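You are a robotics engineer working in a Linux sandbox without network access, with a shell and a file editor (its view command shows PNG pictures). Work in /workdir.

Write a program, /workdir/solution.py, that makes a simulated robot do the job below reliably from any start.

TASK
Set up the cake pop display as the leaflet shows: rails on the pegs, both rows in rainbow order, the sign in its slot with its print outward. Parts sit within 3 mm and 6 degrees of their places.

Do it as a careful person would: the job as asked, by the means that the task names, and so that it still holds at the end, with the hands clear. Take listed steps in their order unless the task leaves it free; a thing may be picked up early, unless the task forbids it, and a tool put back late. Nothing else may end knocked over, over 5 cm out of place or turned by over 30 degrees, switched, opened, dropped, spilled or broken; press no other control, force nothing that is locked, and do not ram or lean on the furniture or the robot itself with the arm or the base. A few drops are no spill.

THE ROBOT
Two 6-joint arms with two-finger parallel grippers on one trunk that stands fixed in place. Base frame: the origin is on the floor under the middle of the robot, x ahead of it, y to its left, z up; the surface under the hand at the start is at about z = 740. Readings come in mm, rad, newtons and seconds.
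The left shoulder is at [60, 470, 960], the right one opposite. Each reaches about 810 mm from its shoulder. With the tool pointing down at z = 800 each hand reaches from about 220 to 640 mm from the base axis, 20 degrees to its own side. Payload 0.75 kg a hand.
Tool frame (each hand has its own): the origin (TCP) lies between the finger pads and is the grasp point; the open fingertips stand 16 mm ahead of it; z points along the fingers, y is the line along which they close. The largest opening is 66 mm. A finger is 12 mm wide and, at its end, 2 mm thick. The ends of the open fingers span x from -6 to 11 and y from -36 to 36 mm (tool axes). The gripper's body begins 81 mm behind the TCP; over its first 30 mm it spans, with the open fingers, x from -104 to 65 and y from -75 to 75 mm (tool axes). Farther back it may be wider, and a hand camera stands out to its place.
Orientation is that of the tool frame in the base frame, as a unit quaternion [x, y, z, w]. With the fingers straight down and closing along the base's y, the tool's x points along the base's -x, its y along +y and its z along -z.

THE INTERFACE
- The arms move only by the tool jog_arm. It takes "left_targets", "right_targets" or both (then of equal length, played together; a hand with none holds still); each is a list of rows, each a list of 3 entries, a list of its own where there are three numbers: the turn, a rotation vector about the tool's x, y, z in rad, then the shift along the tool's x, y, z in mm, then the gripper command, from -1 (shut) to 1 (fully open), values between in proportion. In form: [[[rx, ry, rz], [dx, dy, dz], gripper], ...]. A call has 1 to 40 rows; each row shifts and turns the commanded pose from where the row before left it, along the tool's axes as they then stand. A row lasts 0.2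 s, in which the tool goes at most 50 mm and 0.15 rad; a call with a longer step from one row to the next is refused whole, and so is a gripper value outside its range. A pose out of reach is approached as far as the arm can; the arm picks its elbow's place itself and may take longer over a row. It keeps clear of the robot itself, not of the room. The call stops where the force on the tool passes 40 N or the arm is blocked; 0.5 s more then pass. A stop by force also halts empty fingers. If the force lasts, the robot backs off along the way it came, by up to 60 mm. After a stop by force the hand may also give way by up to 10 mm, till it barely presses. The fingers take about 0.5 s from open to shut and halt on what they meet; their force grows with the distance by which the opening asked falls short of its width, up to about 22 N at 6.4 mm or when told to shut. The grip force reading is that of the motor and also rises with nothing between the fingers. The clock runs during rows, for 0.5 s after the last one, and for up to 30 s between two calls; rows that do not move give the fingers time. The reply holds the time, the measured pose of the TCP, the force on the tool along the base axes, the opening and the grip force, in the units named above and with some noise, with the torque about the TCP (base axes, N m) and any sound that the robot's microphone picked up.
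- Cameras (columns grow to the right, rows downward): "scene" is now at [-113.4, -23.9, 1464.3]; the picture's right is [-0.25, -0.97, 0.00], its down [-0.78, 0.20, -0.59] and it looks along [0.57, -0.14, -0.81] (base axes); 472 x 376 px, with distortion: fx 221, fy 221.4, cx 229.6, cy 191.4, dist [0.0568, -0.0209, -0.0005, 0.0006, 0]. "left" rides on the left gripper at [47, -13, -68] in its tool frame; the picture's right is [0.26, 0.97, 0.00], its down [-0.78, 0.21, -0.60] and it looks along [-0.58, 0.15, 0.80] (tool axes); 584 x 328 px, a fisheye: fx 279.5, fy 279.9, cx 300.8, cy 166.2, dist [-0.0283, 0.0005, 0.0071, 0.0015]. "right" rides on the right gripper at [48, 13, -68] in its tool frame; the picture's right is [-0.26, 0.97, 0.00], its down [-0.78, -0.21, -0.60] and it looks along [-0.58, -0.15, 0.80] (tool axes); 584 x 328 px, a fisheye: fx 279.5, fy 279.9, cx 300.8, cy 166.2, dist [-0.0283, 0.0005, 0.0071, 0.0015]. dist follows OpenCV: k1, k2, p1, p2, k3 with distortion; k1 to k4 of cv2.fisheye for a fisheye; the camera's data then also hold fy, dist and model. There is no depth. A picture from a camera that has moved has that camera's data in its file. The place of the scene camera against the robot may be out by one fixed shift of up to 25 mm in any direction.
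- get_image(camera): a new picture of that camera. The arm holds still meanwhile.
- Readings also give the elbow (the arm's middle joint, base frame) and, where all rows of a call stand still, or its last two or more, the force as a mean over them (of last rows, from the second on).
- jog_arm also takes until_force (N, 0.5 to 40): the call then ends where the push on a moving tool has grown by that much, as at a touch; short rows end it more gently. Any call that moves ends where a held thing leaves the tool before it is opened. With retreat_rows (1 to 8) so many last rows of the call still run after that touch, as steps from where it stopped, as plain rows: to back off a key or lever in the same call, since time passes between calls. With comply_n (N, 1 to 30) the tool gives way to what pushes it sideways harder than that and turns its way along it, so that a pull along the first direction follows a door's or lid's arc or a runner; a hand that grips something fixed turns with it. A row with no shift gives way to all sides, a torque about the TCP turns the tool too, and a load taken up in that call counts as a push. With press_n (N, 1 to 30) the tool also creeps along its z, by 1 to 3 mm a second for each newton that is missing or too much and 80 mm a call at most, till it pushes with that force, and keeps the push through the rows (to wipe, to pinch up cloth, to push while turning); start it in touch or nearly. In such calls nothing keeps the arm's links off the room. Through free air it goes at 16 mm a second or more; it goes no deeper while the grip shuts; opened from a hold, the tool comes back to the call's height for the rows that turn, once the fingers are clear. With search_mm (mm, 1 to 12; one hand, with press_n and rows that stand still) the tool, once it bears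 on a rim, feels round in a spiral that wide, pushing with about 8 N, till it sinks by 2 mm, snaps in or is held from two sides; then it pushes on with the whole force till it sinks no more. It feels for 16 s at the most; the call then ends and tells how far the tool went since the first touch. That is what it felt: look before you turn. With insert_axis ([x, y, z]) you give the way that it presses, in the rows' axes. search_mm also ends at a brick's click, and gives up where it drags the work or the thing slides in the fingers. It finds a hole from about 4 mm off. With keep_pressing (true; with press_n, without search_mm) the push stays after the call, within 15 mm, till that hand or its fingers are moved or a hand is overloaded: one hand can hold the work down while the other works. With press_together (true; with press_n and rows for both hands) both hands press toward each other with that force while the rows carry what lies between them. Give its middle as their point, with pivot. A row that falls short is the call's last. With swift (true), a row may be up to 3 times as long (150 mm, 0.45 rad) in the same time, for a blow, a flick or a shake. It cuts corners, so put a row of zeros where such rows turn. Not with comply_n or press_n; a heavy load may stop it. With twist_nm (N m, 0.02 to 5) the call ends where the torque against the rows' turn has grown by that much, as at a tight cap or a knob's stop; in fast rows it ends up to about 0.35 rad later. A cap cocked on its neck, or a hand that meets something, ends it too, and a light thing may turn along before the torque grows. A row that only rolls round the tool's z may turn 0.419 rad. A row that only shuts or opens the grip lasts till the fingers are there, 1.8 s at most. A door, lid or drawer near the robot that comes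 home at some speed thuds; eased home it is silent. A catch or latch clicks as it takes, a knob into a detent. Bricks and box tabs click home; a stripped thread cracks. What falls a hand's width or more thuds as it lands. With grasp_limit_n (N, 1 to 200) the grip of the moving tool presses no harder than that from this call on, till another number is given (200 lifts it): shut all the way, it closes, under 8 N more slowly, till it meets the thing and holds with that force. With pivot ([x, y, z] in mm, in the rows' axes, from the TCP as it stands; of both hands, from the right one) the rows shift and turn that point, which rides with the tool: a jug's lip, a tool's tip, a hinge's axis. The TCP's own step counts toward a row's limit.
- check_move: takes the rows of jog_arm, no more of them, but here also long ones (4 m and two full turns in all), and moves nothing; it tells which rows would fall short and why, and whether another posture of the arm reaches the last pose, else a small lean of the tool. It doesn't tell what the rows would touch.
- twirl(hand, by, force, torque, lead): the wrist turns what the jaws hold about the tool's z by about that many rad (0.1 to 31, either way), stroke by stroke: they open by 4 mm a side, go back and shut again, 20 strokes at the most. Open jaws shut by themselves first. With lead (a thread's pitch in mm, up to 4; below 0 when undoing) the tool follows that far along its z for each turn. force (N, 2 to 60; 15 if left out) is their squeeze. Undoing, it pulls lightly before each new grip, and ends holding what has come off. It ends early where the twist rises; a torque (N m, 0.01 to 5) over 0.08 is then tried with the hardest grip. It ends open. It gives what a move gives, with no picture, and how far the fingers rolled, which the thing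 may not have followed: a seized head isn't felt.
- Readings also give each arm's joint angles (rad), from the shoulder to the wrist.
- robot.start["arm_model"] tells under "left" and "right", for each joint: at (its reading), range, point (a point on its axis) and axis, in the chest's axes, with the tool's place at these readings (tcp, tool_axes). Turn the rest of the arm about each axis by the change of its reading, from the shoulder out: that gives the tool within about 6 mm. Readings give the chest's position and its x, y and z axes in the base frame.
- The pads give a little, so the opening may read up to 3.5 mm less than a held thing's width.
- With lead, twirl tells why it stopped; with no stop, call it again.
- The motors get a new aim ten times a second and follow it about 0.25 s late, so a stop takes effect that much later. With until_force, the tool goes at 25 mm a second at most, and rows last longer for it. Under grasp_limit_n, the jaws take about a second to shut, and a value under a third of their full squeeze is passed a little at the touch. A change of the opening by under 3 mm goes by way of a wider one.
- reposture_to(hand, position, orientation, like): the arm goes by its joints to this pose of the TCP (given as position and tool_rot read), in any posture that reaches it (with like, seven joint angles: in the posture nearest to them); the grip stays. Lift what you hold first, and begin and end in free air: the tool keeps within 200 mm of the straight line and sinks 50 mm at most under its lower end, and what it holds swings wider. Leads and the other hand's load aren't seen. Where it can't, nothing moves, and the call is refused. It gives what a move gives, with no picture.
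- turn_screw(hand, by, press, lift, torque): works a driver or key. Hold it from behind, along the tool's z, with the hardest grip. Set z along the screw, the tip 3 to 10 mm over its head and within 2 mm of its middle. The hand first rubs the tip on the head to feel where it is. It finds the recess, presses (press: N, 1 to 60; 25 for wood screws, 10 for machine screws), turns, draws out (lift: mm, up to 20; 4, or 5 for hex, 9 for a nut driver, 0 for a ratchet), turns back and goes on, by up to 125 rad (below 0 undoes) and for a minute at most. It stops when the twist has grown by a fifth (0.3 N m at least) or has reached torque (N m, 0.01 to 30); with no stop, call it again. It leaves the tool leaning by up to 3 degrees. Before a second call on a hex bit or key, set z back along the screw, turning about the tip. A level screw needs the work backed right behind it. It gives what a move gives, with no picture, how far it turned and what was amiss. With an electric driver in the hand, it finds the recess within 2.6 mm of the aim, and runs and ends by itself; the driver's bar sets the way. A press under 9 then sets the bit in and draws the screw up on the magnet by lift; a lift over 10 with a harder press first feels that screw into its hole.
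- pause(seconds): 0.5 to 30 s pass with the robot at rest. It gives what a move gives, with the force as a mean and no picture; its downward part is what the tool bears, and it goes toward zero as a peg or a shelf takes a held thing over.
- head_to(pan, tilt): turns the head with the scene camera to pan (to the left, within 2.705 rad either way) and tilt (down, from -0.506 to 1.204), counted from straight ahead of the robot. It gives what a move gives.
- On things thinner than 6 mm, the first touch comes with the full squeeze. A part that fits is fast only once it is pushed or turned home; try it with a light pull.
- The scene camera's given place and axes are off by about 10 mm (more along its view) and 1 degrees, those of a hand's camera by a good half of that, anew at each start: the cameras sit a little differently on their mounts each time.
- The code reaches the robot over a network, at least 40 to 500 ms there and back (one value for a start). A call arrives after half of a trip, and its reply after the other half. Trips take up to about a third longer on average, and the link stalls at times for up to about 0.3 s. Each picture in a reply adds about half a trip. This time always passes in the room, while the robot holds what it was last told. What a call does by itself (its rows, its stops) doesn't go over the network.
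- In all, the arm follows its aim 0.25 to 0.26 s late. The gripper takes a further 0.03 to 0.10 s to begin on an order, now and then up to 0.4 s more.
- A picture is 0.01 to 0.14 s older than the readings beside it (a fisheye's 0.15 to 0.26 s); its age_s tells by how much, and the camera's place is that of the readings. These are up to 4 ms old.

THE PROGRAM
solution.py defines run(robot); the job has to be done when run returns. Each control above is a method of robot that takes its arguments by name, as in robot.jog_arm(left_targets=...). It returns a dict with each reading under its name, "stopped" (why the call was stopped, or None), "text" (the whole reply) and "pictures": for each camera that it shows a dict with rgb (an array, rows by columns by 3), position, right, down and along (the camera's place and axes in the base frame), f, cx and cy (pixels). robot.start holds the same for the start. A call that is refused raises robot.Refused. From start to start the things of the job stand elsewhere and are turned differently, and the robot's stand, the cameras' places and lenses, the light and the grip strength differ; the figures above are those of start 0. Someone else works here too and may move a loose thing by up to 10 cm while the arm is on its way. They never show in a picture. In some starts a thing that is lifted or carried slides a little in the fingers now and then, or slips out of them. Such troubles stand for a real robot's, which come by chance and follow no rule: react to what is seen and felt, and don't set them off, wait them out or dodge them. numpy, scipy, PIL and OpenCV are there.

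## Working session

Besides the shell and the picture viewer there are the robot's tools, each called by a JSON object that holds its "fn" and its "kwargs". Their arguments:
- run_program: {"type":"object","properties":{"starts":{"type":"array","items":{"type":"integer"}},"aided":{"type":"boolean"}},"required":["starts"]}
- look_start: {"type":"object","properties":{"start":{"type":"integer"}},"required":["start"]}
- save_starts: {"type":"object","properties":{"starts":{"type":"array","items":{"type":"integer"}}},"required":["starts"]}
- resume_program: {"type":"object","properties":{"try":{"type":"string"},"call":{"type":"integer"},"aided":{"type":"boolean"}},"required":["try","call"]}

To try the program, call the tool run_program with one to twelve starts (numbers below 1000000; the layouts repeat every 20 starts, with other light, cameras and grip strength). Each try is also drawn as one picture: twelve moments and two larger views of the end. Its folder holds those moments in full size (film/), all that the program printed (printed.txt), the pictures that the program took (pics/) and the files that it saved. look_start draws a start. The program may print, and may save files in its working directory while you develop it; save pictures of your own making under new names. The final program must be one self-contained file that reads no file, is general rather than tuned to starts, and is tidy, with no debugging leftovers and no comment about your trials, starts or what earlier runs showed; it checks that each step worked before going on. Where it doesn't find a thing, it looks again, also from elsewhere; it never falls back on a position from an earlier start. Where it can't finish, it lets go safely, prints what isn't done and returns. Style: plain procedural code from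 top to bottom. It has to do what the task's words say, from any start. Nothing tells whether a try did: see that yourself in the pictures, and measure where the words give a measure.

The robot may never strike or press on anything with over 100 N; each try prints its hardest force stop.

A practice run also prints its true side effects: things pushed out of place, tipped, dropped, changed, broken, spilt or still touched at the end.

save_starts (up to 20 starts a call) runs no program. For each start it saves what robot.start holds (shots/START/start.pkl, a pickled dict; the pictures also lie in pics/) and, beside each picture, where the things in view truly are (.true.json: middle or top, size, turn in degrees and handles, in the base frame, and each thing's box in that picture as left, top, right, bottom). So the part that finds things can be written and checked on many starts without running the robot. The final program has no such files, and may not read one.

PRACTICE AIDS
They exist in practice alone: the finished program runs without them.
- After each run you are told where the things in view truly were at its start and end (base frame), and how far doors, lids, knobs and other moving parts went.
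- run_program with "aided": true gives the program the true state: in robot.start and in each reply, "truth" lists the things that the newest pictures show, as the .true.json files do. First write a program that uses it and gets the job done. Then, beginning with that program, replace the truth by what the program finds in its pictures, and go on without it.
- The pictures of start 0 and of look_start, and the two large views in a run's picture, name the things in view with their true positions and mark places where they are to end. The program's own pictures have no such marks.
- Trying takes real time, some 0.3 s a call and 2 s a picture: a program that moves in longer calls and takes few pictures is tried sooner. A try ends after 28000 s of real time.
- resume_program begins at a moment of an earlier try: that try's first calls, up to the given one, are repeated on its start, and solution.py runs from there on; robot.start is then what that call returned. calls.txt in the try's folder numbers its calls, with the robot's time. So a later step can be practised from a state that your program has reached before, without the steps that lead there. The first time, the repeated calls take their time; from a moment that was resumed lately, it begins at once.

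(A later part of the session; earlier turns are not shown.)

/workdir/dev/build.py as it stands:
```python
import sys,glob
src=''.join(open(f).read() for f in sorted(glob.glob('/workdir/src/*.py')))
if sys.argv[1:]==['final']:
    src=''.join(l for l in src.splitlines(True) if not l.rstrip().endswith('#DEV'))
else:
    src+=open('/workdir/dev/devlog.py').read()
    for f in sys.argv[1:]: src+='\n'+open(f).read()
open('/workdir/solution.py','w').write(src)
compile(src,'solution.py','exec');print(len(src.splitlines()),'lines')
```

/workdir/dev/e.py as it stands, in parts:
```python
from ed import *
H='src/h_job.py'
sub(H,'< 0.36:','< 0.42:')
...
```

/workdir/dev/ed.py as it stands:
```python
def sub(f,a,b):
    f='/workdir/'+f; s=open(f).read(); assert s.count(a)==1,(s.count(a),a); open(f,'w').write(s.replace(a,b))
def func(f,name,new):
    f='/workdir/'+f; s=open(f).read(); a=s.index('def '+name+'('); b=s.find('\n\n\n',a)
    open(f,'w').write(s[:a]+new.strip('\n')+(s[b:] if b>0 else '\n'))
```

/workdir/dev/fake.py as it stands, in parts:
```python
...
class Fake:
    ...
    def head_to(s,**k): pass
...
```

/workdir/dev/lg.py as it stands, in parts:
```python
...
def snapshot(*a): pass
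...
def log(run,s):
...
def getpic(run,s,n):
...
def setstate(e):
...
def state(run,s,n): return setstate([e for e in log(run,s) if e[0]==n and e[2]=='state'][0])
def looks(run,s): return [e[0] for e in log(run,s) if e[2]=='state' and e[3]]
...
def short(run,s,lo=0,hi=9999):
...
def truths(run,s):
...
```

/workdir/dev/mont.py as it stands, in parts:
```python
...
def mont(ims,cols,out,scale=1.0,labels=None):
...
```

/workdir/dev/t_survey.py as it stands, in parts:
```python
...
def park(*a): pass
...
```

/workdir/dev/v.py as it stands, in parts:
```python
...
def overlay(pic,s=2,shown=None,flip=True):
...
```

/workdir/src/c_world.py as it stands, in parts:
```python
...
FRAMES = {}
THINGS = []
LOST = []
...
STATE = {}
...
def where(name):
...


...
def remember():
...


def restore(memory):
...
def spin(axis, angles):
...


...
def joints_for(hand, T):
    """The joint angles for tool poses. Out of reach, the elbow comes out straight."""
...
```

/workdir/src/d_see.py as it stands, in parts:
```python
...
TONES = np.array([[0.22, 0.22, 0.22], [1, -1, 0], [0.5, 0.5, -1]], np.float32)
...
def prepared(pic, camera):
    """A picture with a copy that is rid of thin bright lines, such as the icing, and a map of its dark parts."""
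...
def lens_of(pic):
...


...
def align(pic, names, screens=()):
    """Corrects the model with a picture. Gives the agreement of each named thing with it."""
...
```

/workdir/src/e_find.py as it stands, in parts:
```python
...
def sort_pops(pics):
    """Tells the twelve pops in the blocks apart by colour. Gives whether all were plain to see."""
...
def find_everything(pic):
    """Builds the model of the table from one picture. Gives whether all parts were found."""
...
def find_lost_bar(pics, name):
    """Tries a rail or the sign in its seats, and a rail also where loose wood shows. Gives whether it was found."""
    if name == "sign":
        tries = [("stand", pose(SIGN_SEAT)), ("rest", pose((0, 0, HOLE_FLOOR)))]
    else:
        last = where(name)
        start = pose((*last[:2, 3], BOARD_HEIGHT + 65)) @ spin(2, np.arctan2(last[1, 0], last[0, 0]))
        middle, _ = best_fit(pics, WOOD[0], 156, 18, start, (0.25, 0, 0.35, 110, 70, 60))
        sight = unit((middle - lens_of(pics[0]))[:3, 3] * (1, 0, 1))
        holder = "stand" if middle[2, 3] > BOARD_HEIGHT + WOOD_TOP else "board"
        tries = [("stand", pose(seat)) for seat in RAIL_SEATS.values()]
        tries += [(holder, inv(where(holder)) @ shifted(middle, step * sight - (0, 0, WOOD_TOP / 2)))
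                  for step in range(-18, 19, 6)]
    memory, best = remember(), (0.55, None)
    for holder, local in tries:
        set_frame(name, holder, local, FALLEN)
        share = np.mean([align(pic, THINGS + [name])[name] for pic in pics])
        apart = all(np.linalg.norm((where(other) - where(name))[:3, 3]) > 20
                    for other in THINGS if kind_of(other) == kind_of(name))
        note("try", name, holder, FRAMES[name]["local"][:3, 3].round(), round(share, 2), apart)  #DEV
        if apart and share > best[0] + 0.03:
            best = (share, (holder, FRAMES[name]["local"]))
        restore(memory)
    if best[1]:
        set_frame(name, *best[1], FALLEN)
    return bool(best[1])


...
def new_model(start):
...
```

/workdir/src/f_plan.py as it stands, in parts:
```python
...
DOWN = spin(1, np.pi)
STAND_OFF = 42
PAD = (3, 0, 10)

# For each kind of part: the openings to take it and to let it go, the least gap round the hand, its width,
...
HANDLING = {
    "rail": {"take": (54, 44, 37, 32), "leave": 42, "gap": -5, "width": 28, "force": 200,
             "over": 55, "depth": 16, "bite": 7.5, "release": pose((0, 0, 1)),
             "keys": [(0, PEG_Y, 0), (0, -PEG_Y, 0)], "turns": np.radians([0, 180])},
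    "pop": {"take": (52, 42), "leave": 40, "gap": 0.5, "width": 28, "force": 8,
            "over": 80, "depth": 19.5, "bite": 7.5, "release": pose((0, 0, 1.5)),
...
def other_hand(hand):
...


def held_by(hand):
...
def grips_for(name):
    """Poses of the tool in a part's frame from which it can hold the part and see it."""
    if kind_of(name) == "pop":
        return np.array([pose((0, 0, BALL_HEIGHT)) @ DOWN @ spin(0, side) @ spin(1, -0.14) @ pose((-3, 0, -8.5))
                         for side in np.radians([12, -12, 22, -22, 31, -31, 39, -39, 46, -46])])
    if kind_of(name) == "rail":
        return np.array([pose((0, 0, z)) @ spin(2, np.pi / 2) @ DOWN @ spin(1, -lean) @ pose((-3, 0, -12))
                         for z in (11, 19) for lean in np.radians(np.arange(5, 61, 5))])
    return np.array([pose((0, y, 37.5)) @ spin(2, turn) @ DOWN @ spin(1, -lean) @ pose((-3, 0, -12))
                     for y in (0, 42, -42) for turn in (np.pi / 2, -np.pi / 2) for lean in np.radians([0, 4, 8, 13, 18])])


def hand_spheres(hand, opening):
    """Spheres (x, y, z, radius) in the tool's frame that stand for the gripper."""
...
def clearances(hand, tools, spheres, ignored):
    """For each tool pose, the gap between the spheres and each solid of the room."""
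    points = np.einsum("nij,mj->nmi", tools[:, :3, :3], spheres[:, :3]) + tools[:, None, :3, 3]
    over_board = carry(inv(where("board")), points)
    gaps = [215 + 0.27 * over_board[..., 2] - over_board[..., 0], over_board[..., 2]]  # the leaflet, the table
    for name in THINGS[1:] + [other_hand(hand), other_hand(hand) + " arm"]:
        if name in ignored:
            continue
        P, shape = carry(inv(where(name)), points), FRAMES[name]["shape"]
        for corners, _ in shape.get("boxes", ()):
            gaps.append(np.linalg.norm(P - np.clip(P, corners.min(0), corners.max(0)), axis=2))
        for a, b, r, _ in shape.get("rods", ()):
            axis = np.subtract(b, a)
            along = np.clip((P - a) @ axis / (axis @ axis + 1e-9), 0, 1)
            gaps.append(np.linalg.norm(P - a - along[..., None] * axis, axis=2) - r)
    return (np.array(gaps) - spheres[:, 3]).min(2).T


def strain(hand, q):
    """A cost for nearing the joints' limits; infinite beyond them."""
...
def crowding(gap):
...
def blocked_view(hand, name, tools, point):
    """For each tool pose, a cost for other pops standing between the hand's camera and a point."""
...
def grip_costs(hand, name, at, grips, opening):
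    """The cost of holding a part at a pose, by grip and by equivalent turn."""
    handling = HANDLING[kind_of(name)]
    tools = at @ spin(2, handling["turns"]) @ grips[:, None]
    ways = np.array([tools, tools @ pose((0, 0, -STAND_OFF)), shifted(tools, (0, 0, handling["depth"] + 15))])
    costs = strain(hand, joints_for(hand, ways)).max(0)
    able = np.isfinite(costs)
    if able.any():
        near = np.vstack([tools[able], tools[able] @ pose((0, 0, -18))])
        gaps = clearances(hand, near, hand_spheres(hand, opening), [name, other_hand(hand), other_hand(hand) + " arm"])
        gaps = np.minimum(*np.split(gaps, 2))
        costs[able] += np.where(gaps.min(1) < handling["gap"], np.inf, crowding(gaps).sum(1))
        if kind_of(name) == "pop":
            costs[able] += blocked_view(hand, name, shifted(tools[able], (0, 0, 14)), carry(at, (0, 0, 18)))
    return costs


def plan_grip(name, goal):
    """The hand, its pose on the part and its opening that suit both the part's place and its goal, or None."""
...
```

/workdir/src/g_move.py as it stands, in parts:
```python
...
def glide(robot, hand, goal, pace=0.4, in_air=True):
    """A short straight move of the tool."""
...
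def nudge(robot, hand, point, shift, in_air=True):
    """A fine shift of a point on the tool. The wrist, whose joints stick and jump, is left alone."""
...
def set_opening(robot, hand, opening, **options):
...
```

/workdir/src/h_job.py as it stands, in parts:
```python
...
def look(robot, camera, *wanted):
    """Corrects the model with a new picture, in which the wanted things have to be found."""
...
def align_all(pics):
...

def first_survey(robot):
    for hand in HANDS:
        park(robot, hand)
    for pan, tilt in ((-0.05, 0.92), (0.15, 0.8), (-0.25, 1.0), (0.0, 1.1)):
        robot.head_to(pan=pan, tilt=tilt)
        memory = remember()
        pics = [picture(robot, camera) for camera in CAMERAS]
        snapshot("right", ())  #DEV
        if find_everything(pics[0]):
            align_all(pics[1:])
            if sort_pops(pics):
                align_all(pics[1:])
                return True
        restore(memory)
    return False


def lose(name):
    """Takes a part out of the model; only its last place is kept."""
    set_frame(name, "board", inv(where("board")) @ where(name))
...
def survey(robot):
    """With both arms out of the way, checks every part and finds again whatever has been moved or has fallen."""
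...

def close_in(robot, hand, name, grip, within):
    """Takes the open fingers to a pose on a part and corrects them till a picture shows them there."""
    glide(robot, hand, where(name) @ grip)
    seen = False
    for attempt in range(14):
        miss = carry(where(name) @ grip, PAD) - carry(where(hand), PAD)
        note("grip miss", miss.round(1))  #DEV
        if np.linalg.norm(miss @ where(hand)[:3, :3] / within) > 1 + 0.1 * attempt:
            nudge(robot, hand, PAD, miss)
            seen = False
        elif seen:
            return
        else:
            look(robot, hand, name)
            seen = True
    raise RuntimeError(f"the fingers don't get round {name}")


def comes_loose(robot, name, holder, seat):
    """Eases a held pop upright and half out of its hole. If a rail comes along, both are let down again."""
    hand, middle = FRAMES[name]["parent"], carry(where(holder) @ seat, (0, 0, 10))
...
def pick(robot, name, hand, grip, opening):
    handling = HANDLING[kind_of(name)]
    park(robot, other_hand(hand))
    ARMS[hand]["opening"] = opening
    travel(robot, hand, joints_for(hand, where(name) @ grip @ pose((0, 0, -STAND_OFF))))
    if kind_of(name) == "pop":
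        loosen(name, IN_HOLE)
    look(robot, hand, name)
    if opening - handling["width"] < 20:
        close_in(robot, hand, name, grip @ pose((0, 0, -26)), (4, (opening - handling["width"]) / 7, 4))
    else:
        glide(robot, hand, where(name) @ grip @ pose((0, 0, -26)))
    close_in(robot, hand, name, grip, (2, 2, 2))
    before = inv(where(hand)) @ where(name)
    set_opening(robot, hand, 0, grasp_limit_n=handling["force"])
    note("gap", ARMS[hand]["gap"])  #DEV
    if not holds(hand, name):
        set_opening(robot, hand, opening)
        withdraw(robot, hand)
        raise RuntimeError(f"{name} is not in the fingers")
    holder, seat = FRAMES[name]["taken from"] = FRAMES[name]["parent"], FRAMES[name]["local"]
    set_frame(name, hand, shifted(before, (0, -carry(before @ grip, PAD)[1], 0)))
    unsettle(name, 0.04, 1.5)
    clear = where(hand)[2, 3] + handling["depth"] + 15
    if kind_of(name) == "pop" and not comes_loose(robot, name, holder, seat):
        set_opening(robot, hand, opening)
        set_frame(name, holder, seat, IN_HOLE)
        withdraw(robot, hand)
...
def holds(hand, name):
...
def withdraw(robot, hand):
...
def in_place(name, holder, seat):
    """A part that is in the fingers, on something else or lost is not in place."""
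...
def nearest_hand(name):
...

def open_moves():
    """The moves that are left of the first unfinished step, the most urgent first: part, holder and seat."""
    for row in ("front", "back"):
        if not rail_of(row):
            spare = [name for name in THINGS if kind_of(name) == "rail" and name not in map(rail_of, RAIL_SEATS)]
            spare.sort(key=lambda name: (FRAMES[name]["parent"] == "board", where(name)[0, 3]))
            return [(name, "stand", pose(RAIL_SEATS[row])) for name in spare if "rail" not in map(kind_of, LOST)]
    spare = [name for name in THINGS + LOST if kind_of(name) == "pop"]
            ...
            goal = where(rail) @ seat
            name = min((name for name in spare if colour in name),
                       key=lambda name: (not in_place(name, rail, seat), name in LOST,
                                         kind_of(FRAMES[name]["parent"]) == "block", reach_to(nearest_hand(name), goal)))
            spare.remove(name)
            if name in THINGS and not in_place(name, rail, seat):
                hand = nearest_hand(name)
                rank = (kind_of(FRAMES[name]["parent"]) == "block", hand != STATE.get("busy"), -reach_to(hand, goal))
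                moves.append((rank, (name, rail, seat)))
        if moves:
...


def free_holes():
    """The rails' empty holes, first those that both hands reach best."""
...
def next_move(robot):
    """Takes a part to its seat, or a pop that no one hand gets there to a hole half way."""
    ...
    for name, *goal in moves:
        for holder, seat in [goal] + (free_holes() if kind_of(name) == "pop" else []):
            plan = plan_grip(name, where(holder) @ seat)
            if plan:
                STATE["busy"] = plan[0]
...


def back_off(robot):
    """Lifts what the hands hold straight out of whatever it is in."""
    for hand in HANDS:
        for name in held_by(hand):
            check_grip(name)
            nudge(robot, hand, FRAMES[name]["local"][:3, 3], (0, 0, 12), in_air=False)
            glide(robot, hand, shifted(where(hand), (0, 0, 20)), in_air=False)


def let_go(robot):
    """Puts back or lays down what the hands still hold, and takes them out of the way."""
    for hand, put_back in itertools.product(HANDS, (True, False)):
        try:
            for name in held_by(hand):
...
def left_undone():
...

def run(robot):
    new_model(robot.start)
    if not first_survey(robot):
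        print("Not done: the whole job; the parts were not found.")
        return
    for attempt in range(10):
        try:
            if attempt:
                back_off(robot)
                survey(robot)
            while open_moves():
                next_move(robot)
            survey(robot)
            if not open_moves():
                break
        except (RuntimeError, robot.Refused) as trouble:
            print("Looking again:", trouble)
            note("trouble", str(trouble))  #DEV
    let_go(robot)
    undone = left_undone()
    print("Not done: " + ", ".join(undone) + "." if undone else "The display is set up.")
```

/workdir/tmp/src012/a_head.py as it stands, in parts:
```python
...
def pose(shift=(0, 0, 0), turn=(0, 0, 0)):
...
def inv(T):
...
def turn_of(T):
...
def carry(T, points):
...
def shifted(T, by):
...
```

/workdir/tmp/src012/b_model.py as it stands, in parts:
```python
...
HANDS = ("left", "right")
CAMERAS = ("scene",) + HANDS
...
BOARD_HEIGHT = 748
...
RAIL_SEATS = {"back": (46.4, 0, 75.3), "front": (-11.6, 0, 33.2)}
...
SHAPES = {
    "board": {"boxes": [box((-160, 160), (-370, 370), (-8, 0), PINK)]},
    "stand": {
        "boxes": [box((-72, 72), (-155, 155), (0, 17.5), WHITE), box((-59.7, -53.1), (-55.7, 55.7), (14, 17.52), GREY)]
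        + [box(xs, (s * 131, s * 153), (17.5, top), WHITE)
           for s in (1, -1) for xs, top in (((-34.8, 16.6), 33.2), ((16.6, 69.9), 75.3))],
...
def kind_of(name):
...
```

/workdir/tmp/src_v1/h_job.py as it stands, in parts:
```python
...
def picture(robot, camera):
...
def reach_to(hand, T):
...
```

```bash
cd /workdir/dev; cat > q.py <<'E'
exec(open('lg.py').read())
for s in range(12):
    L=log(13,s);T=[(n,t) for n,t in truths(13,s) if t]
    for e in L:
        if e[2]=='drop':
            after=[t for n,t in T if n>e[0]][:3]
            key='rail' if 'rail' in e[3] else e[3].split()[1]
            seen={(tuple(x['centre']),x['yaw'],x['tilt']) for t in after[:1] for x in t if key in x['name']}
            print(s,e[3],e[4][:3,3].round(),'->',seen)
for run,s in((11,26),(12,43),(12,26)):
    short(run,s,0,75)
E
python q.py | cut -c1-420
```

```text
0 pop yellow 1 [ 543. -252.  863.] -> {((435.0, -211.0, 766.0), -108.0, 97), ((517.0, 185.0, 805.0), -88.0, 2)}
0 pop purple 2 [ 485. -164.  824.] -> {((482.0, -165.0, 838.0), -91.0, 3), ((514.0, 245.0, 805.0), -88.0, 2)}
0 pop red 1 [533.  66. 941.] -> {((471.0, -281.0, 805.0), -88.0, 2), ((595.0, 203.0, 749.0), -175.0, 82)}
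1 rail 2 [476. -27. 807.] -> {((363.0, -30.0, 761.0), -90.0, 0), ((477.0, -30.0, 795.0), -90.0, 0)}
2 rail 2 [344. -33. 792.] -> {((369.0, -40.0, 761.0), -90.0, 0), ((332.0, -32.0, 761.0), -89.0, 0)}
3 rail 2 [481. -50. 813.] -> {((481.0, -53.0, 794.0), -87.0, 0), ((367.0, -59.0, 760.0), -87.0, 0)}
4 rail 2 [488. -51. 877.] -> {((488.0, -53.0, 803.0), -88.0, 35), ((368.0, -56.0, 760.0), -88.0, 0)}
5 rail 2 [480. -34. 855.] -> {((363.0, -30.0, 761.0), -90.0, 0), ((477.0, -35.0, 811.0), -90.0, 0)}
6 rail 2 [490. -37. 868.] -> {((484.0, -35.0, 795.0), -91.0, 0), ((370.0, -33.0, 761.0), -91.0, 0)}
7 pop yellow 2 [534.  -5. 845.] -> {((542.0, -10.0, 882.0), 23.0, 9), ((528.0, 203.0, 806.0), -90.0, 2)}
7 pop purple 2 [ 476. -140.  823.] -> {((528.0, 260.0, 806.0), -90.0, 5), ((475.0, -145.0, 839.0), 122.0, 2)}
7 pop red 1 [532.  89. 853.] -> {((469.0, -260.0, 805.0), -90.0, 5), ((539.0, 82.0, 881.0), -118.0, 7)}
8 rail 1 [539. -38. 875.] -> {((536.0, -34.0, 837.0), -89.0, 0), ((478.0, -35.0, 795.0), -89.0, 0)}
9 rail 2 [480. -28. 832.] -> {((363.0, -30.0, 761.0), -90.0, 0), ((477.0, -30.0, 795.0), -90.0, 0)}
10 pop yellow 2 [ 545. -172.  878.] -> {((536.0, -183.0, 852.0), -170.0, 72), ((528.0, 200.0, 806.0), -90.0, 3)}
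10 pop purple 2 [ 481. -147.  812.] -> {((369.0, -158.0, 757.0), 30.0, 82), ((528.0, 259.0, 806.0), -90.0, 5)}
10 pop red 1 [533.  82. 877.] -> {((408.0, 200.0, 806.0), -90.0, 5), ((510.0, 75.0, 842.0), 11.0, 53)}
10 pop blue 2 [476. -96. 900.] -> {((515.0, -152.0, 813.0), -62.0, 150), ((406.0, -262.0, 805.0), -90.0, 0)}
11 pop yellow 1 [532. -29. 952.] -> {((553.0, 10.0, 849.0), -177.0, 68), ((523.0, 186.0, 805.0), -89.0, 2)}
11 pop purple 2 [512. 126. 902.] -> {((301.0, -13.0, 757.0), -3.0, 82), ((408.0, -339.0, 805.0), -89.0, 2)}
11 pop red 1 [534.  64. 854.] -> {((537.0, 65.0, 880.0), -136.0, 5), ((467.0, -278.0, 805.0), -89.0, 2)}
11 pop blue 2 [ 477. -119.  824.] -> {((407.0, -279.0, 805.0), -89.0, 2), ((511.0, -172.0, 814.0), -98.0, 155)}
26 ..
#6 t7 rail 2 r3:. 79.. 87 gap27.4... 50. 65.... 67. M#27 11 [#27 rail 2 not seen where expected].... S[].. 59. 70... 56. M#47 9 [#47 rail 2 not seen where expected].... S[].. 50. 69. 56. M#65 6 [#65 rail 2 not seen where expected].... S[].. 50
43 ..
#6 t8 rail 2 r2:. 95.. 83 gap27.3. [#13 rail 2 has left the fingers]. S[] lost[]
26 ..
#6 t7 rail 2 r3:. 85.. 92 gap27.4... 64. 79.. 75. 60 #26bit(0.9,0.7,9.8,1.2,0.7,6.8). 65. 73 #31sea(0.4,-0.2,-0.4,0.0,-0.2,-0.4)
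#31 t36 rail 1 r7:.. 82... 45 gap27.8... 78. 71. 75. 73 #52bit(-0.3,0.2,7.0,0.2,0.2,6.6). 70. 89 #57sea(-0.3,0.2,-0.5,0.1,0.2,-0.5)
#57 t66 pop yellow 1 r5:.. 74.. 85 gap28.3.. 88. 85......
```

```bash
cd /workdir/dev; cp -r ../src ../tmp/src014; cat t_reg.py; cat v.py | head -40; cat > e1.py <<'E'
from ed import *
sub('src/f_plan.py','''            gaps.append(np.linalg.norm(P - np.clip(P, corners.min(0), corners.max(0)), axis=2))
''','''            beyond = np.maximum(corners.min(0) - P, P - corners.max(0))
            gaps.append(np.linalg.norm(np.maximum(beyond, 0), axis=2) + np.minimum(beyond.max(2), 0))
''')
sub('src/f_plan.py','''    return np.array([pose((0, y, 37.5)) @ spin(2, turn) @ DOWN @ spin(1, -lean) @ pose((-3, 0, -12))
                     for y in (0, 42, -42) for turn in (np.pi / 2, -np.pi / 2) for lean in np.radians([0, 4, 8, 13, 18])])
''','''    return np.array([pose((0, 0, 37.5)) @ spin(2, turn) @ DOWN @ spin(1, -lean) @ pose((-3, 0, -12))
                     for turn in (np.pi / 2, -np.pi / 2) for lean in np.radians([0, 4, 8, 13, 18])])
''')
sub('src/f_plan.py','''        if kind_of(name) == "pop":
            costs[able] += blocked_view(''','''        if name != "sign":
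            costs[able] += 2 * np.maximum(2 - gaps.min(1), 0)
        if kind_of(name) == "pop":
            costs[able] += blocked_view(''')
sub('src/f_plan.py','"gap": -5,','"gap": -8,')
E
python e1.py; cat > q.py <<'E'
exec(open('lg.py').read())
np.set_printoptions(suppress=True,linewidth=170,precision=1)
state(14,63,12)
base=FRAMES['rail 2']['local']
for gap in (30,22,18,15,12,10,8,6,4,2,0):
    FRAMES['rail 2']['local']=base@pose((10.2-gap,0,0))
    plan_grip('rail 2',where('stand')@pose(RAIL_SEATS['front']));print(gap,*STATE['plan'])
import time
for s in (60,61,66):
  L=log(14,s)
  for e in L:
    if e[2]=='bring':
        st=[x for x in L if x[2]=='state' and x[0]<=e[0]][-1]; setstate(st)
        if e[3] not in THINGS: continue
        plan_grip(e[3],where(e[4])@pose(e[5]))
        if STATE['plan'][:2]!=e[6][:2] or abs(STATE['plan'][4]-e[6][4])>.25: print(s,e[3],*e[6],'->',*STATE['plan'])
E
python q.py
```

```text
exec(open('lg.py').read())
exec(os.environ.get('X',''))
def one(rs):
    run,s=rs;out=[];last={}
    def nt(*a):
        if a[0]=='look': last['sh']=a[3]
        if a[0]=='missing': last['m']=1
    globals()['note']=nt
    k=0
    for e in log(run,s):
        if e[2]=='state' and e[3] in HANDS and e[4]:
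            name=e[4][0];par=e[5][name]['parent'];tag=kind_of(name)+(' own' if par==e[3] else ' other' if par in HANDS else ' free')
            k+=1
            if tag=='pop own' and k%4 or os.environ.get('K','') not in tag: continue
            c,w=setstate(e);p=getpic(run,s,e[0]);last.clear()
            try: look(Still(p),c,*w)
            except RuntimeError: pass
            d=0
            if tag=='pop free' and np.linalg.norm(carry(inv(where(c))@where(name),(0,0,89)))<20:
                b=where(name)[2,3];find_ball(prepared(p,c),name);d=where(name)[2,3]-b
            out.append((tag,s,e[0],last['sh'].get(name,1),last['sh']['stand'],last.get('m',0),d))
    return out
from multiprocessing import Pool
R=sum(Pool(2).map(one,eval(sys.argv[1])),[])
for tag in sorted({r[0] for r in R}):
    r=[x for x in R if x[0]==tag];a=np.array([x[3:] for x in r])
    print(tag,len(r),'mean %.2f p10 %.2f stand %.2f miss %d'%(a[:,0].mean(),np.percentile(a[:,0],10),a[:,1].mean(),a[:,2].sum()),' '.join('%d#%d:%.2f'%x[1:4] for x in sorted(r,key=lambda x:x[3])[:6]))
    if tag=='pop free': print('   dz',np.percentile(a[a[:,3]!=0,3],[2,16,50,84,98]),['%d#%d:%.1f'%(x[1],x[2],x[6]) for x in r if abs(x[6])>3])
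import sys,pickle,json,os,time,glob,copy
os.environ['OPENBLAS_NUM_THREADS']='1'
for f in sorted(glob.glob('/workdir/src/*.py')): exec(compile(open(f).read(),f,'exec'))
from mont import mont
np.set_printoptions(precision=2,suppress=True,linewidth=200)
def load(run,s=None):
    return pickle.load(open(glob.glob(f'/workdir/runs/{run:03d}_*'+('' if s is None else f'start{s}'))[0]+'/log.pkl','rb'))
def pic_of(e): return list(e[1]['pictures'].values())[0]
def shot(s): return pickle.load(open(f'/workdir/shots/{s}/start.pkl','rb'))
def rpose(r,h):
    T=pose(r[h+'_position']);T[:3,:3]=Rotation.from_quat(r[h+'_tool_rot']).as_matrix();return T
def reset():
    FRAMES.clear();ARMS.clear();STATE.clear();STATE['cov']=np.zeros((0,0))
def overlay(pic,s=2,shown=None,flip=True):
    im=cv2.resize(pic['rgb'],None,fx=s,fy=s,interpolation=cv2.INTER_CUBIC)
    uv,h=(shown or STATE['shown'])[:2]
    for u,k in zip(uv,h): cv2.circle(im,tuple(np.round(((u+.5)*s-.5)*16).astype(int).tolist()),16,(0,255,0) if k else (255,0,0),-1,cv2.LINE_8,4)
    return np.ascontiguousarray(im[::-1,::-1]) if flip and pic['model']=='fisheye' else im
def dim_terms(cam,names,Dd,keys,rebuild,prior):
    """normal equations for dimensions after marginalising the state"""
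    from scipy.spatial import cKDTree
    _,hits,e,J,change,moved=STATE['shown']
    view=where(cam)
    P0=contours(solids(names,view))[0]
    correct(-change); Pb=contours(solids(names,where(cam)))[0]; correct(change)
    idx=cKDTree(Pb).query(e['P'])[1]
    G=[]
    for k in keys:
        Dd[k]+=1e-4;rebuild();P1=contours(solids(names,view))[0];Dd[k]-=1e-4
        G.append(np.einsum('ni,nij,nj->n',e['normal'],e['flow'],(P1-P0)[idx]*1e4))
    rebuild()
    G=np.array(G).T;H=np.einsum('ni,nik->nk',e['normal'],J);w=e['weight']
    y=e['found']+H@(moved-change)
    C=np.linalg.solve(np.eye(len(prior))+prior@(H.T*w)@H,prior)
    B=(G.T*w)@H
    return (G.T*w)@G-B@C@B.T,(G.T*w)@y-B@C@((H.T*w)@y)
def calib0(p,h,Tr,gap=66):
    reset()
    set_frame(h,None,Tr,np.zeros(6))
    set_frame(h+' cam',h,inv(Tr)@camera_pose(p),[.012,.012,.012,4,4,9])
30 right 2 0 44 1.9
22 right 14 0 44 3.2
18 right 14 0 37 4.1
15 right 14 0 37 4.8
12 right 14 0 32 5.8
10 right 14 0 32 8.7
8 right 14 0 32 13.6
6 right 14 0 32 18.6
4 right 12 0 32 21.6
2 right 13 0 32 21.8
0 right 14 0 32 26.5
60 sign right 0 0 34 5.7 -> right 0 0 34 5.1
61 pop yellow 1 right 5 5 52 0.8 -> right 5 5 52 1.1
61 sign right 0 0 34 5.5 -> right 0 0 34 5.0
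66 pop yellow 1 right 5 5 52 0.9 -> right 5 5 52 1.2
66 sign right 0 0 34 5.6 -> right 0 0 34 4.9
```

```bash
cd /workdir/dev; cat > e1.py <<'E'
from ed import *
sub('src/f_plan.py','''        costs[able] += np.where(gaps.min(1) < handling["gap"], np.inf, crowding(gaps).sum(1))
        if name != "sign":
            costs[able] += 2 * np.maximum(2 - gaps.min(1), 0)
''','''        overlap = np.maximum(-1 - gaps.min(1), 0)
        costs[able] += np.where(gaps.min(1) < handling["gap"], np.inf, crowding(gaps).sum(1) + 2 * overlap)
''')
sub('src/f_plan.py','(54, 44, 37, 32)','(54, 44, 37, 33)')
func('src/f_plan.py','plan_grip','''
def plan_grip(name, goal, worst):
    """The hand, its pose on the part and its opening that suit both the part's place and its goal, or None."""
    handling, grips = HANDLING[kind_of(name)], grips_for(name)
    awkward = 2 * grips[:, 2, 2] + 0.2 * grips[:, 2] @ np.r_[PAD, 1] + 12 * abs(grips[:, 1, 2]) * (name == "sign")
    best = (worst + awkward.min(), None)
    for hand in HANDS:
        leaving = grip_costs(hand, name, goal @ handling["release"], grips, handling["leave"]).min(1) + awkward
        for opening in handling["take"]:
            costs = grip_costs(hand, name, where(name), grips, opening) + leaving[:, None]
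            costs += 32 / (opening - handling["width"])
            grip, turn = np.unravel_index(costs.argmin(), costs.shape)
            if costs.min() < best[0]:
                best = (costs.min(), (hand, spin(2, handling["turns"][turn]) @ grips[grip], opening))
                STATE["plan"] = (hand, grip, turn, opening, round(costs.min() - awkward.min(), 1))  #DEV
    return best[1]
''')
E
python e1.py; sed -i "s/pose(RAIL_SEATS\['front'\]))/pose(RAIL_SEATS['front']),np.inf)/; s/@pose(e\[5\]))/@pose(e[5]),np.inf)/; s/abs(STATE\['plan'\]\[4\]-e\[6\]\[4\])>.25/STATE['plan'][3]!=e[6][3]/" q.py; python q.py
```

```text
30 right 2 0 54 3.3
22 right 14 0 44 4.6
18 right 14 0 44 5.6
15 right 14 0 44 6.7
12 right 14 0 37 8.1
10 right 14 0 37 10.2
8 right 14 0 33 13.0
6 right 12 0 37 17.0
4 right 14 0 37 18.0
2 right 14 0 33 20.9
0 right 14 0 33 26.0
60 rail 1 right 6 0 54 1.9 -> right 7 0 54 3.0
66 pop red 2 left 3 30 52 0.4 -> left 5 29 52 1.6
```

```bash
cd /workdir/dev; cat > e1.py <<'E'
from ed import *
func('src/f_plan.py','grip_costs','''
def grip_costs(hand, name, at, grips, opening):
    """The cost of holding a part at a pose, by grip and by equivalent turn."""
    handling = HANDLING[kind_of(name)]
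    tools = at @ spin(2, handling["turns"]) @ grips[:, None]
    ways = np.array([tools, tools @ pose((0, 0, -STAND_OFF)), shifted(tools, (0, 0, handling["depth"] + 15))])
    costs = strain(hand, joints_for(hand, ways)).max(0)
    able = np.isfinite(costs)
    if not able.any():
        return costs
    tools, spheres = tools[able], hand_spheres(hand, opening)
    ignored = [name, other_hand(hand), other_hand(hand) + " arm"]
    gaps = np.minimum(*(clearances(hand, tools @ pose((0, 0, z)), spheres, ignored) for z in (0, -18)))
    costs[able] += np.where(gaps.min(1) < handling["gap"], np.inf, crowding(gaps).sum(1))
    fingertips = spheres[spheres[:, 2] > 10]
    costs[able] += 2 * np.maximum(2 - clearances(hand, tools, fingertips, ignored).min(1), 0)
    if kind_of(name) == "pop":
        costs[able] += blocked_view(hand, name, shifted(tools, (0, 0, 14)), carry(at, (0, 0, 18)))
    return costs
''')
E
python e1.py; python q.py
```

```text
30 right 2 0 54 3.3
22 right 14 0 44 4.6
18 right 14 0 44 5.6
15 right 14 0 44 6.7
12 right 14 0 37 8.1
10 right 14 0 37 10.4
8 right 14 0 33 13.2
6 right 14 0 33 18.2
4 right 13 0 33 22.8
2 right 14 0 33 26.8
0 right 14 0 33 32.0
60 rail 1 right 6 0 54 1.9 -> right 7 0 54 3.0
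66 pop red 2 left 3 30 52 0.4 -> left 5 29 52 1.6
```

```bash
cd /workdir/dev; cat > e1.py <<'E'
from ed import *
H='src/h_job.py'
func(H,'close_in','''
def close_in(robot, hand, name, grip, within):
    """Takes the open fingers to a pose on a part and corrects them till a picture shows them there."""
    glide(robot, hand, where(name) @ grip)
    seen = False
    for attempt in range(14):
        miss = carry(where(name) @ grip, PAD) - carry(where(hand), PAD)
        note("grip miss", miss.round(1))  #DEV
        if not seen and miss @ where(hand)[:3, 2] > 7:
            raise RuntimeError(f"the fingers have met something on their way to {name}")
        if np.linalg.norm(miss @ where(hand)[:3, :3] / within) > 1 + 0.1 * attempt:
            nudge(robot, hand, PAD, miss)
            seen = False
        elif seen:
            return
        else:
            look(robot, hand, name)
            seen = True
    raise RuntimeError(f"the fingers don't get round {name}")
''')
sub(H,'''        set_opening(robot, hand, opening)
        withdraw(robot, hand)
        raise''','''        set_opening(robot, hand, opening)
        raise''')
sub(H,'''IN_HOLE)
        withdraw(robot, hand)
        raise''','''IN_HOLE)
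        raise''')
func(H,'back_off','''
def back_off(robot):
    """Draws the hands, and what they hold, straight out of whatever they are in."""
    for hand in HANDS:
        for name in held_by(hand):
            if holds(hand, name):
                nudge(robot, hand, FRAMES[name]["local"][:3, 3], (0, 0, 12), in_air=False)
                glide(robot, hand, shifted(where(hand), (0, 0, 20)), in_air=False)
            else:
                lose(name)
        if not held_by(hand) and where(hand)[2, 3] < BOARD_HEIGHT + 190:
            withdraw(robot, hand)
''')
sub(H,'''        for holder, seat in [goal] + (free_holes() if kind_of(name) == "pop" else []):
            plan = plan_grip(name, where(holder) @ seat)
''','''        options = [(goal, np.inf)]
        if kind_of(FRAMES[name]["parent"]) == "block":
            options = [(goal, EASY_GRIP)] + [(hole, np.inf) for hole in free_holes()]
        for (holder, seat), worst in options:
            plan = plan_grip(name, where(holder) @ seat, worst)
''')
sub('src/f_plan.py','STAND_OFF = 42\n','STAND_OFF = 42\nEASY_GRIP = 3.3\n')
func(H,'first_survey','''
def first_survey(robot):
    """With both arms out of the way, finds all parts; the head turns elsewhere till it shows them."""
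    for hand in HANDS:
        park(robot, hand)
    for pan, tilt in ((-0.05, 0.92), (0.15, 0.8), (-0.25, 1.0), (0.0, 1.1)):
        robot.head_to(pan=pan, tilt=tilt)
        memory = remember()
        pics = [picture(robot, camera) for camera in CAMERAS]
        snapshot("right", ())  #DEV
        if find_everything(pics[0]):
            align_all(pics[1:])
            if sort_pops(pics):
                align_all(pics[1:])
                return
        restore(memory)
        THINGS.clear()
    raise RuntimeError("the parts were not found")
''')
func(H,'run','''
def run(robot):
    new_model(robot.start)
    for _ in range(12):
        try:
            if THINGS:
                back_off(robot)
                survey(robot)
            else:
                first_survey(robot)
            while open_moves():
                next_move(robot)
            survey(robot)
            if not open_moves():
                break
        except (RuntimeError, robot.Refused) as trouble:
            print("Looking again:", trouble)
            note("trouble", str(trouble))  #DEV
    let_go(robot)
    undone = left_undone() if THINGS else ["the whole display"]
    print("Not done: " + ", ".join(undone) + "." if undone else "The display is set up.")
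''')
sub('src/e_find.py','''        share = np.mean([align(pic, THINGS + [name])[name] for pic in pics])
''','''        nearest_first = sorted(pics, key=lambda pic: np.linalg.norm((lens_of(pic) - where(name))[:3, 3]))
        share = np.mean([align(pic, THINGS + [name])[name] for pic in nearest_first])
''')
E
python e1.py; cat > q.py <<'E'
exec(open('lg.py').read())
def note(*a):
    if a[0]=='try': print('   ',*a[2:])
ims=[]
for n in (457,461):
    ns=[x for x in looks(14,62) if x>=n][:3]
    state(14,62,ns[0])
    pics=[prepared(getpic(14,62,k),c) for k,c in zip(ns,CAMERAS)];align_all(pics)
    FRAMES['sign']['shape']=SHAPES['sign']
    print(ns,find_lost_bar(pics,'sign'),FRAMES['sign']['local'][:3,3],turn_of(FRAMES['sign']['local']))
    THINGS.append('sign')
    print([round(align(p,THINGS)['sign'],2) for p in pics[::-1]]);align(pics[2],THINGS)
    ims.append(overlay(pics[2],1.3))
mont(ims,2,'/workdir/tmp/m.png',1,['a','b'])
E
python q.py; cat t_fall2.py
```

```text
    stand [-58.   0.   3.] 0.47 True
    rest [ 2. -2.  7.] 0.54 True
[457, 458, 459] False [-108.7  -270.59   33.69] [ 0.01 -0.02 -0.01]
[np.float64(0.14), np.float64(0.5), np.float64(0.19)]
    stand [-58.   1.   1.] 0.42 True
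    rest [ 2. -4.  8.] 0.63 True
[461, 462, 463] True [ 2.06 -4.34  8.38] [-0.05  0.04  0.04]
[np.float64(0.77), np.float64(0.5), np.float64(0.61)]
exec(open('lg.py').read())
for run,s in [(13,s) for s in (0,7,10,11)]:
  for d,n in zip([e for e in log(run,s) if e[2]=='drop'],surveys(run,s)):
    n=[k for k in surveys(run,s) if k>d[0]][0]
    if not [e for e in log(run,s) if e[0]==n+2]: continue
    pics=survey_pics(run,s,n);name=d[3]
    set_frame(name,'board',inv(where('board'))@shifted(d[4],(25,5,0)))
    t=time.process_time();T,sc=find_fallen(pics,name);t=time.process_time()-t
    a=carry(T,(0,0,52));tr=[x for k,L in truths(run,s) if n<=k<=n+2 for x in L if name.split()[1] in x['name']]
    x=min(tr,key=lambda x:np.linalg.norm(a-x['centre']))
    print(s,name,'%.2f'%sc,carry(T,(0,0,89.5)).round(),T[:3,2],a.round(),x['centre'],'t %.1f'%t)
```

View /workdir/tmp/m.png

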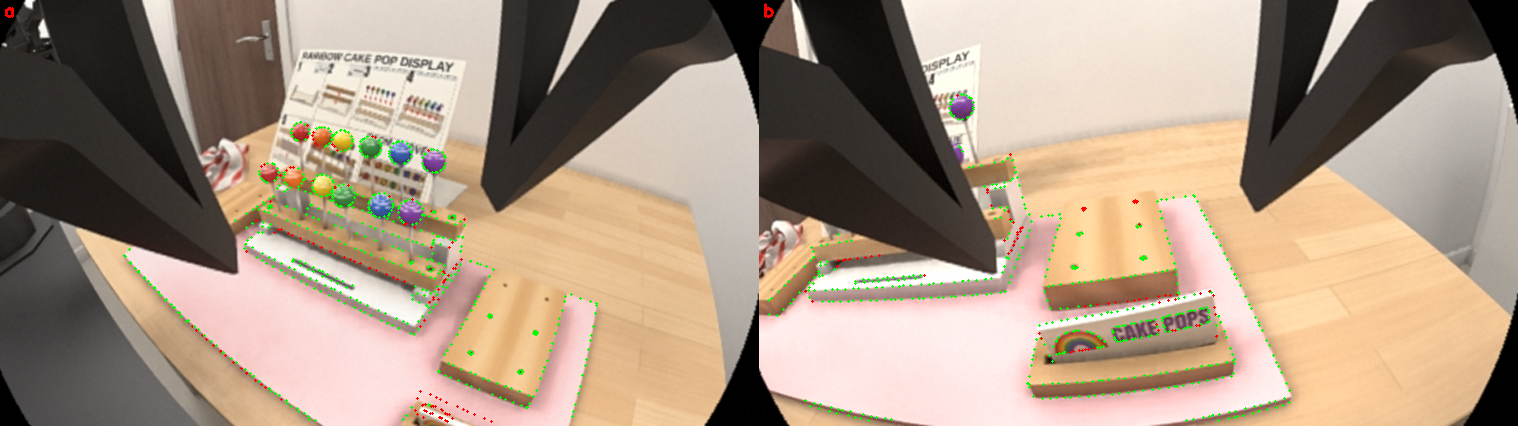

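```bash
cd /workdir/dev; cat > e1.py <<'E'
from ed import *
sub('src/e_find.py','memory, best = remember(), (0.55, None)','memory, best = remember(), (0.52 if name == "sign" else 0.55, None)')
E
python e1.py; python build.py final; awk 'length>120{print FILENAME":"FNR": "length": "$0}' ../solution.py; python -m pyflakes ../solution.py 2>&1 | head; python - <<'E'
import ast,re
src=open('/workdir/solution.py').read();t=ast.parse(src)
names=[n.name for n in t.body if isinstance(n,ast.FunctionDef)]+[x.id for n in t.body if isinstance(n,ast.Assign) for tg in n.targets for x in ast.walk(tg) if isinstance(x,ast.Name)]
print([n for n in names if len(re.findall(r'\b'+n+r'\b',src))<2])
for f in t.body:
    if isinstance(f,ast.FunctionDef):
        st={x.id for x in ast.walk(f) if isinstance(x,ast.Name) and isinstance(x.ctx,ast.Store)}|{a.arg for a in f.args.args}
        ld={x.id for x in ast.walk(f) if isinstance(x,ast.Name) and isinstance(x.ctx,ast.Load)}
        if st-ld-{'_'}: print(f.name,st-ld-{'_'})
E
cat fake.py | head -30
```

```text
1695 lines
../solution.py:356: 122:     return dict(pic, camera=camera, soft=soft, plain=plain, dark=dark, tones=np.dstack([soft @ TONES.T, plain @ TONES.T]))
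../solution.py:1528: 121:     return grip_costs(frame["parent"], name, goal @ handling["release"], inv(frame["local"])[None], handling["leave"])[0]
../solution.py:1591: 121:                                          kind_of(FRAMES[name]["parent"]) == "block", reach_to(nearest_hand(name), goal)))
python3.13: No module named pyflakes
['run']
# kinematic dry run: perfect arms, no pictures
exec(open("v.py").read())
exec(open('devlog.py').read())
_note=note
def note(*a):
    if a[0]=='bring': print(a[1].replace('pop ','')[:3]+a[1][-1],a[4][0][0]+'%d/%d/%.0f'%(a[4][1],a[4][3],a[4][4]),end=' | ')
def snapshot(*a): pass
class Fake:
    Refused=ValueError
    def __init__(s,st): s.start=st; s.t=0; s.gap={'left':66,'right':66}; s.T={}
    def jog_arm(s,left_targets=None,right_targets=None,**k):
        h='left' if left_targets else 'right'; rows=left_targets or right_targets
        for hh in HANDS: s.T.setdefault(hh,links(hh,ARMS[hh]['aim'])[5])
        for r,d,g in rows:
            assert np.linalg.norm(r)<=.15 and np.linalg.norm(d)<=50,(r,d)
            s.T[h]=s.T[h]@pose(d,r)
        s.t+=.2*len(rows)+.7
        s.gap[h]=(g+1)*33 if g>-1 else (6 if not [1 for n in THINGS if kind_of(n)=='pop' and kind_of(FRAMES[n]['parent'])!='rail'] and open_moves()[0][0]=='sign' else 28)
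        out={'stopped':None}
        for hh in HANDS:
            a=ARMS[hh];c=joints_for(hh,s.T[hh])
            a['friction']=FRICTION;q=np.clip(a['q'],c-lead_for(hh,c,np.ones(6)),c-lead_for(hh,c,-np.ones(6)));out[hh+'_position']=links(hh,q)[5][:3,3]
            j=np.zeros(7);j[JOINTS]=(q-a['zero'])*a['signs']
            out[hh+'_joint angles']=j;out[hh+'_finger_gap']=s.gap[hh]
        return out
    def head_to(s,**k): pass
    def get_image(s,camera): return {'pictures':{camera:SCENE}}
VIEWS=[]
def render(camera):
    p=R.start['pictures'][camera];v,u=np.mgrid[0:328:2,0:584:2];x=(u-p['cx'])/p['f'];y=(v-p['cy'])/p['f'];a=np.hypot(x,y)+1e-9
```

```bash
cd /workdir/dev; cat > e1.py <<'E'
from ed import *
H='src/h_job.py'
sub('src/d_see.py','''    return dict(pic, camera=camera, soft=soft, plain=plain, dark=dark, tones=np.dstack([soft @ TONES.T, plain @ TONES.T]))
''','''    tones = np.dstack([soft @ TONES.T, plain @ TONES.T])
    return dict(pic, camera=camera, soft=soft, plain=plain, dark=dark, tones=tones)
''')
sub(H,'''    return grip_costs(frame["parent"], name, goal @ handling["release"], inv(frame["local"])[None], handling["leave"])[0]
''','''    grips = inv(frame["local"])[None]
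    return grip_costs(frame["parent"], name, goal @ handling["release"], grips, handling["leave"])[0]
''')
sub(H,'''def open_moves():''','''def in_block(name):
    return kind_of(FRAMES[name]["parent"]) == "block"


def open_moves():''')
sub(H,'''            name = min((name for name in spare if colour in name),
                       key=lambda name: (not in_place(name, rail, seat), name in LOST,
                                         kind_of(FRAMES[name]["parent"]) == "block", reach_to(nearest_hand(name), goal)))
''','''            *_, name = min((not in_place(pop, rail, seat), pop in LOST, in_block(pop),
                            reach_to(nearest_hand(pop), goal), pop) for pop in spare if colour in pop)
''')
sub(H,'rank = (kind_of(FRAMES[name]["parent"]) == "block", ','rank = (in_block(name), ')
sub(H,'        if kind_of(FRAMES[name]["parent"]) == "block":\n','        if in_block(name):\n')
E
python e1.py; python build.py; sed -n 30,80p fake.py; timeout 500 python fake.py 2>&1 | tail -30 | cut -c1-400
```

```text
1767 lines
    p=R.start['pictures'][camera];v,u=np.mgrid[0:328:2,0:584:2];x=(u-p['cx'])/p['f'];y=(v-p['cy'])/p['f'];a=np.hypot(x,y)+1e-9
    rays=np.stack([x/a*np.sin(a),y/a*np.sin(a),np.cos(a)],-1).reshape(-1,3)
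    return cast(solids(THINGS+screens_for(camera),where(camera+' lens')),rays)[1].reshape(164,292,3).astype(np.uint8)[::-1,::-1]*(a<1.04)[::-1,::-1,None]
def look(robot,camera,*w):
    key=(camera,tuple(held_by('left')+held_by('right')))
    if '-r' in sys.argv and key not in [k for k,_ in VIEWS]: VIEWS.append((key,render(camera)))
    if FRAMES['sign']['parent'] in HANDS and ARMS[FRAMES['sign']['parent']]['opening']>5: FRAMES['sign']['local']=FRAMES['sign']['local']@pose((0,0,-8.5*(ARMS[FRAMES['sign']['parent']]['opening']==12)))
    robot.t+=.6; return dict.fromkeys(THINGS,1.)
def find_tip(*a): return True
_pt=plan_travel
def plan_travel(h,g):
    t=time.process_time();p=_pt(h,g)
    if '-v' in sys.argv or STATE['travel'][2]<0: print('T',STATE['travel'],end=' ')
    return p
def first_survey(robot):
    for h in HANDS: park(robot,h)
    THINGS[:]=['board',*LOOSE,'sign']
    set_frame('board',None,pose((421+DX,-30+DY,748),(0,0,-DY/450)))
    for n,p in zip(LOOSE,((68+SX,SY),(-58,0),(-126+RX,RY),(47,260),(47,-260),(-110,-272))): set_frame(n,'board',pose((*p,0)))
    set_frame('sign','rest',pose((0,0,6)))
    holes=[(b,s) for b in('block 1','block 2') for s in hole_seats(b)]
    for k,i in enumerate([3,6,2,7,5,10,4,9,1,8,0,11]):
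        c=list(RAINBOW)[k//2];THINGS.append(f'pop {c} {k%2+1}');set_frame(THINGS[-1],*holes[(i+6)%12],shape=pop_shape(c))
    return True
def survey(robot):
    for h in HANDS: park(robot,h)
RX,RY=eval(os.environ.get('R','0,0'))
DX,DY,SX,SY=[float(a) for a in sys.argv[1:5]]
L=load(5,7);i=[k for k,e in enumerate(L) if e[0]==('pic','scene')][0];SCENE=pic_of(L[i])
R=Fake(L[0][1]);_run(R);print('t',R.t,'cpu',time.process_time())
if VIEWS: mont([v for _,v in VIEWS],5,'../tmp/m.png')
Traceback (most recent call last):
  File "/workdir/dev/fake.py", line 57, in <module>
    DX,DY,SX,SY=[float(a) for a in sys.argv[1:5]]
    ^^^^^^^^^^^
ValueError: not enough values to unpack (expected 4, got 0)
```

```bash
cd /workdir/dev; cat > q.py <<'E'
exec(open('lg.py').read())
def pick(robot,name,*plan): print('   now',name,*STATE['plan'],LAST)
def note(*a):
    global LAST
    if a[0]=='bring': LAST=(a[2],a[3][1])
for s in (61,):
  L=log(14,s)
  for e in L:
    if e[2]=='bring':
        setstate([x for x in L if x[2]=='state' and x[0]<=e[0]][-1])
        if e[3] not in THINGS: continue
        print(e[3],e[4],e[5][1],end='');next_move(None)
E
python q.py
```

```text
rail 1 stand 0.0   now rail 1 right 7 0 54 3.1 ('stand', np.float64(0.0))
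pop yellow 1 rail 1 23.0   now pop yellow 1 right 5 5 52 2.4 ('rail 1', np.float64(23.0))
pop green 1 rail 1 -23.0   now pop green 1 right 4 0 52 1.6 ('rail 1', np.float64(-23.0))
pop blue 2 rail 1 -69.0   now pop blue 2 right 2 6 52 1.5 ('rail 1', np.float64(-69.0))
pop purple 1 rail 1 -115.0   now pop purple 1 right 0 4 52 1.3 ('rail 1', np.float64(-115.0))
pop orange 1 rail 1 69.0   now pop orange 1 left 5 29 52 1.6 ('rail 1', np.float64(69.0))
pop red 2 rail 1 115.0   now pop red 2 left 3 30 52 1.5 ('rail 1', np.float64(115.0))
pop purple 2 rail 2 -115.0   now pop purple 2 left 2 35 52 1.5 ('rail 2', np.float64(23.0))
pop purple 2 rail 2 -115.0   now pop purple 2 right 2 10 52 1.5 ('rail 2', np.float64(-115.0))
pop red 1 rail 2 115.0   now pop red 1 right 6 8 52 2.0 ('rail 2', np.float64(115.0))
pop orange 2 rail 2 69.0   now pop orange 2 right 4 6 52 1.6 ('rail 2', np.float64(69.0))
pop blue 1 rail 2 -69.0   now pop blue 1 left 9 28 52 2.0 ('rail 2', np.float64(-69.0))
pop green 2 rail 2 -23.0   now pop green 2 left 5 30 52 1.7 ('rail 2', np.float64(-23.0))
pop yellow 2 rail 2 23.0   now pop yellow 2 left 5 29 52 1.6 ('rail 2', np.float64(23.0))
sign stand 0.0   now sign right 0 0 34 6.1 ('stand', np.float64(0.0))
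```

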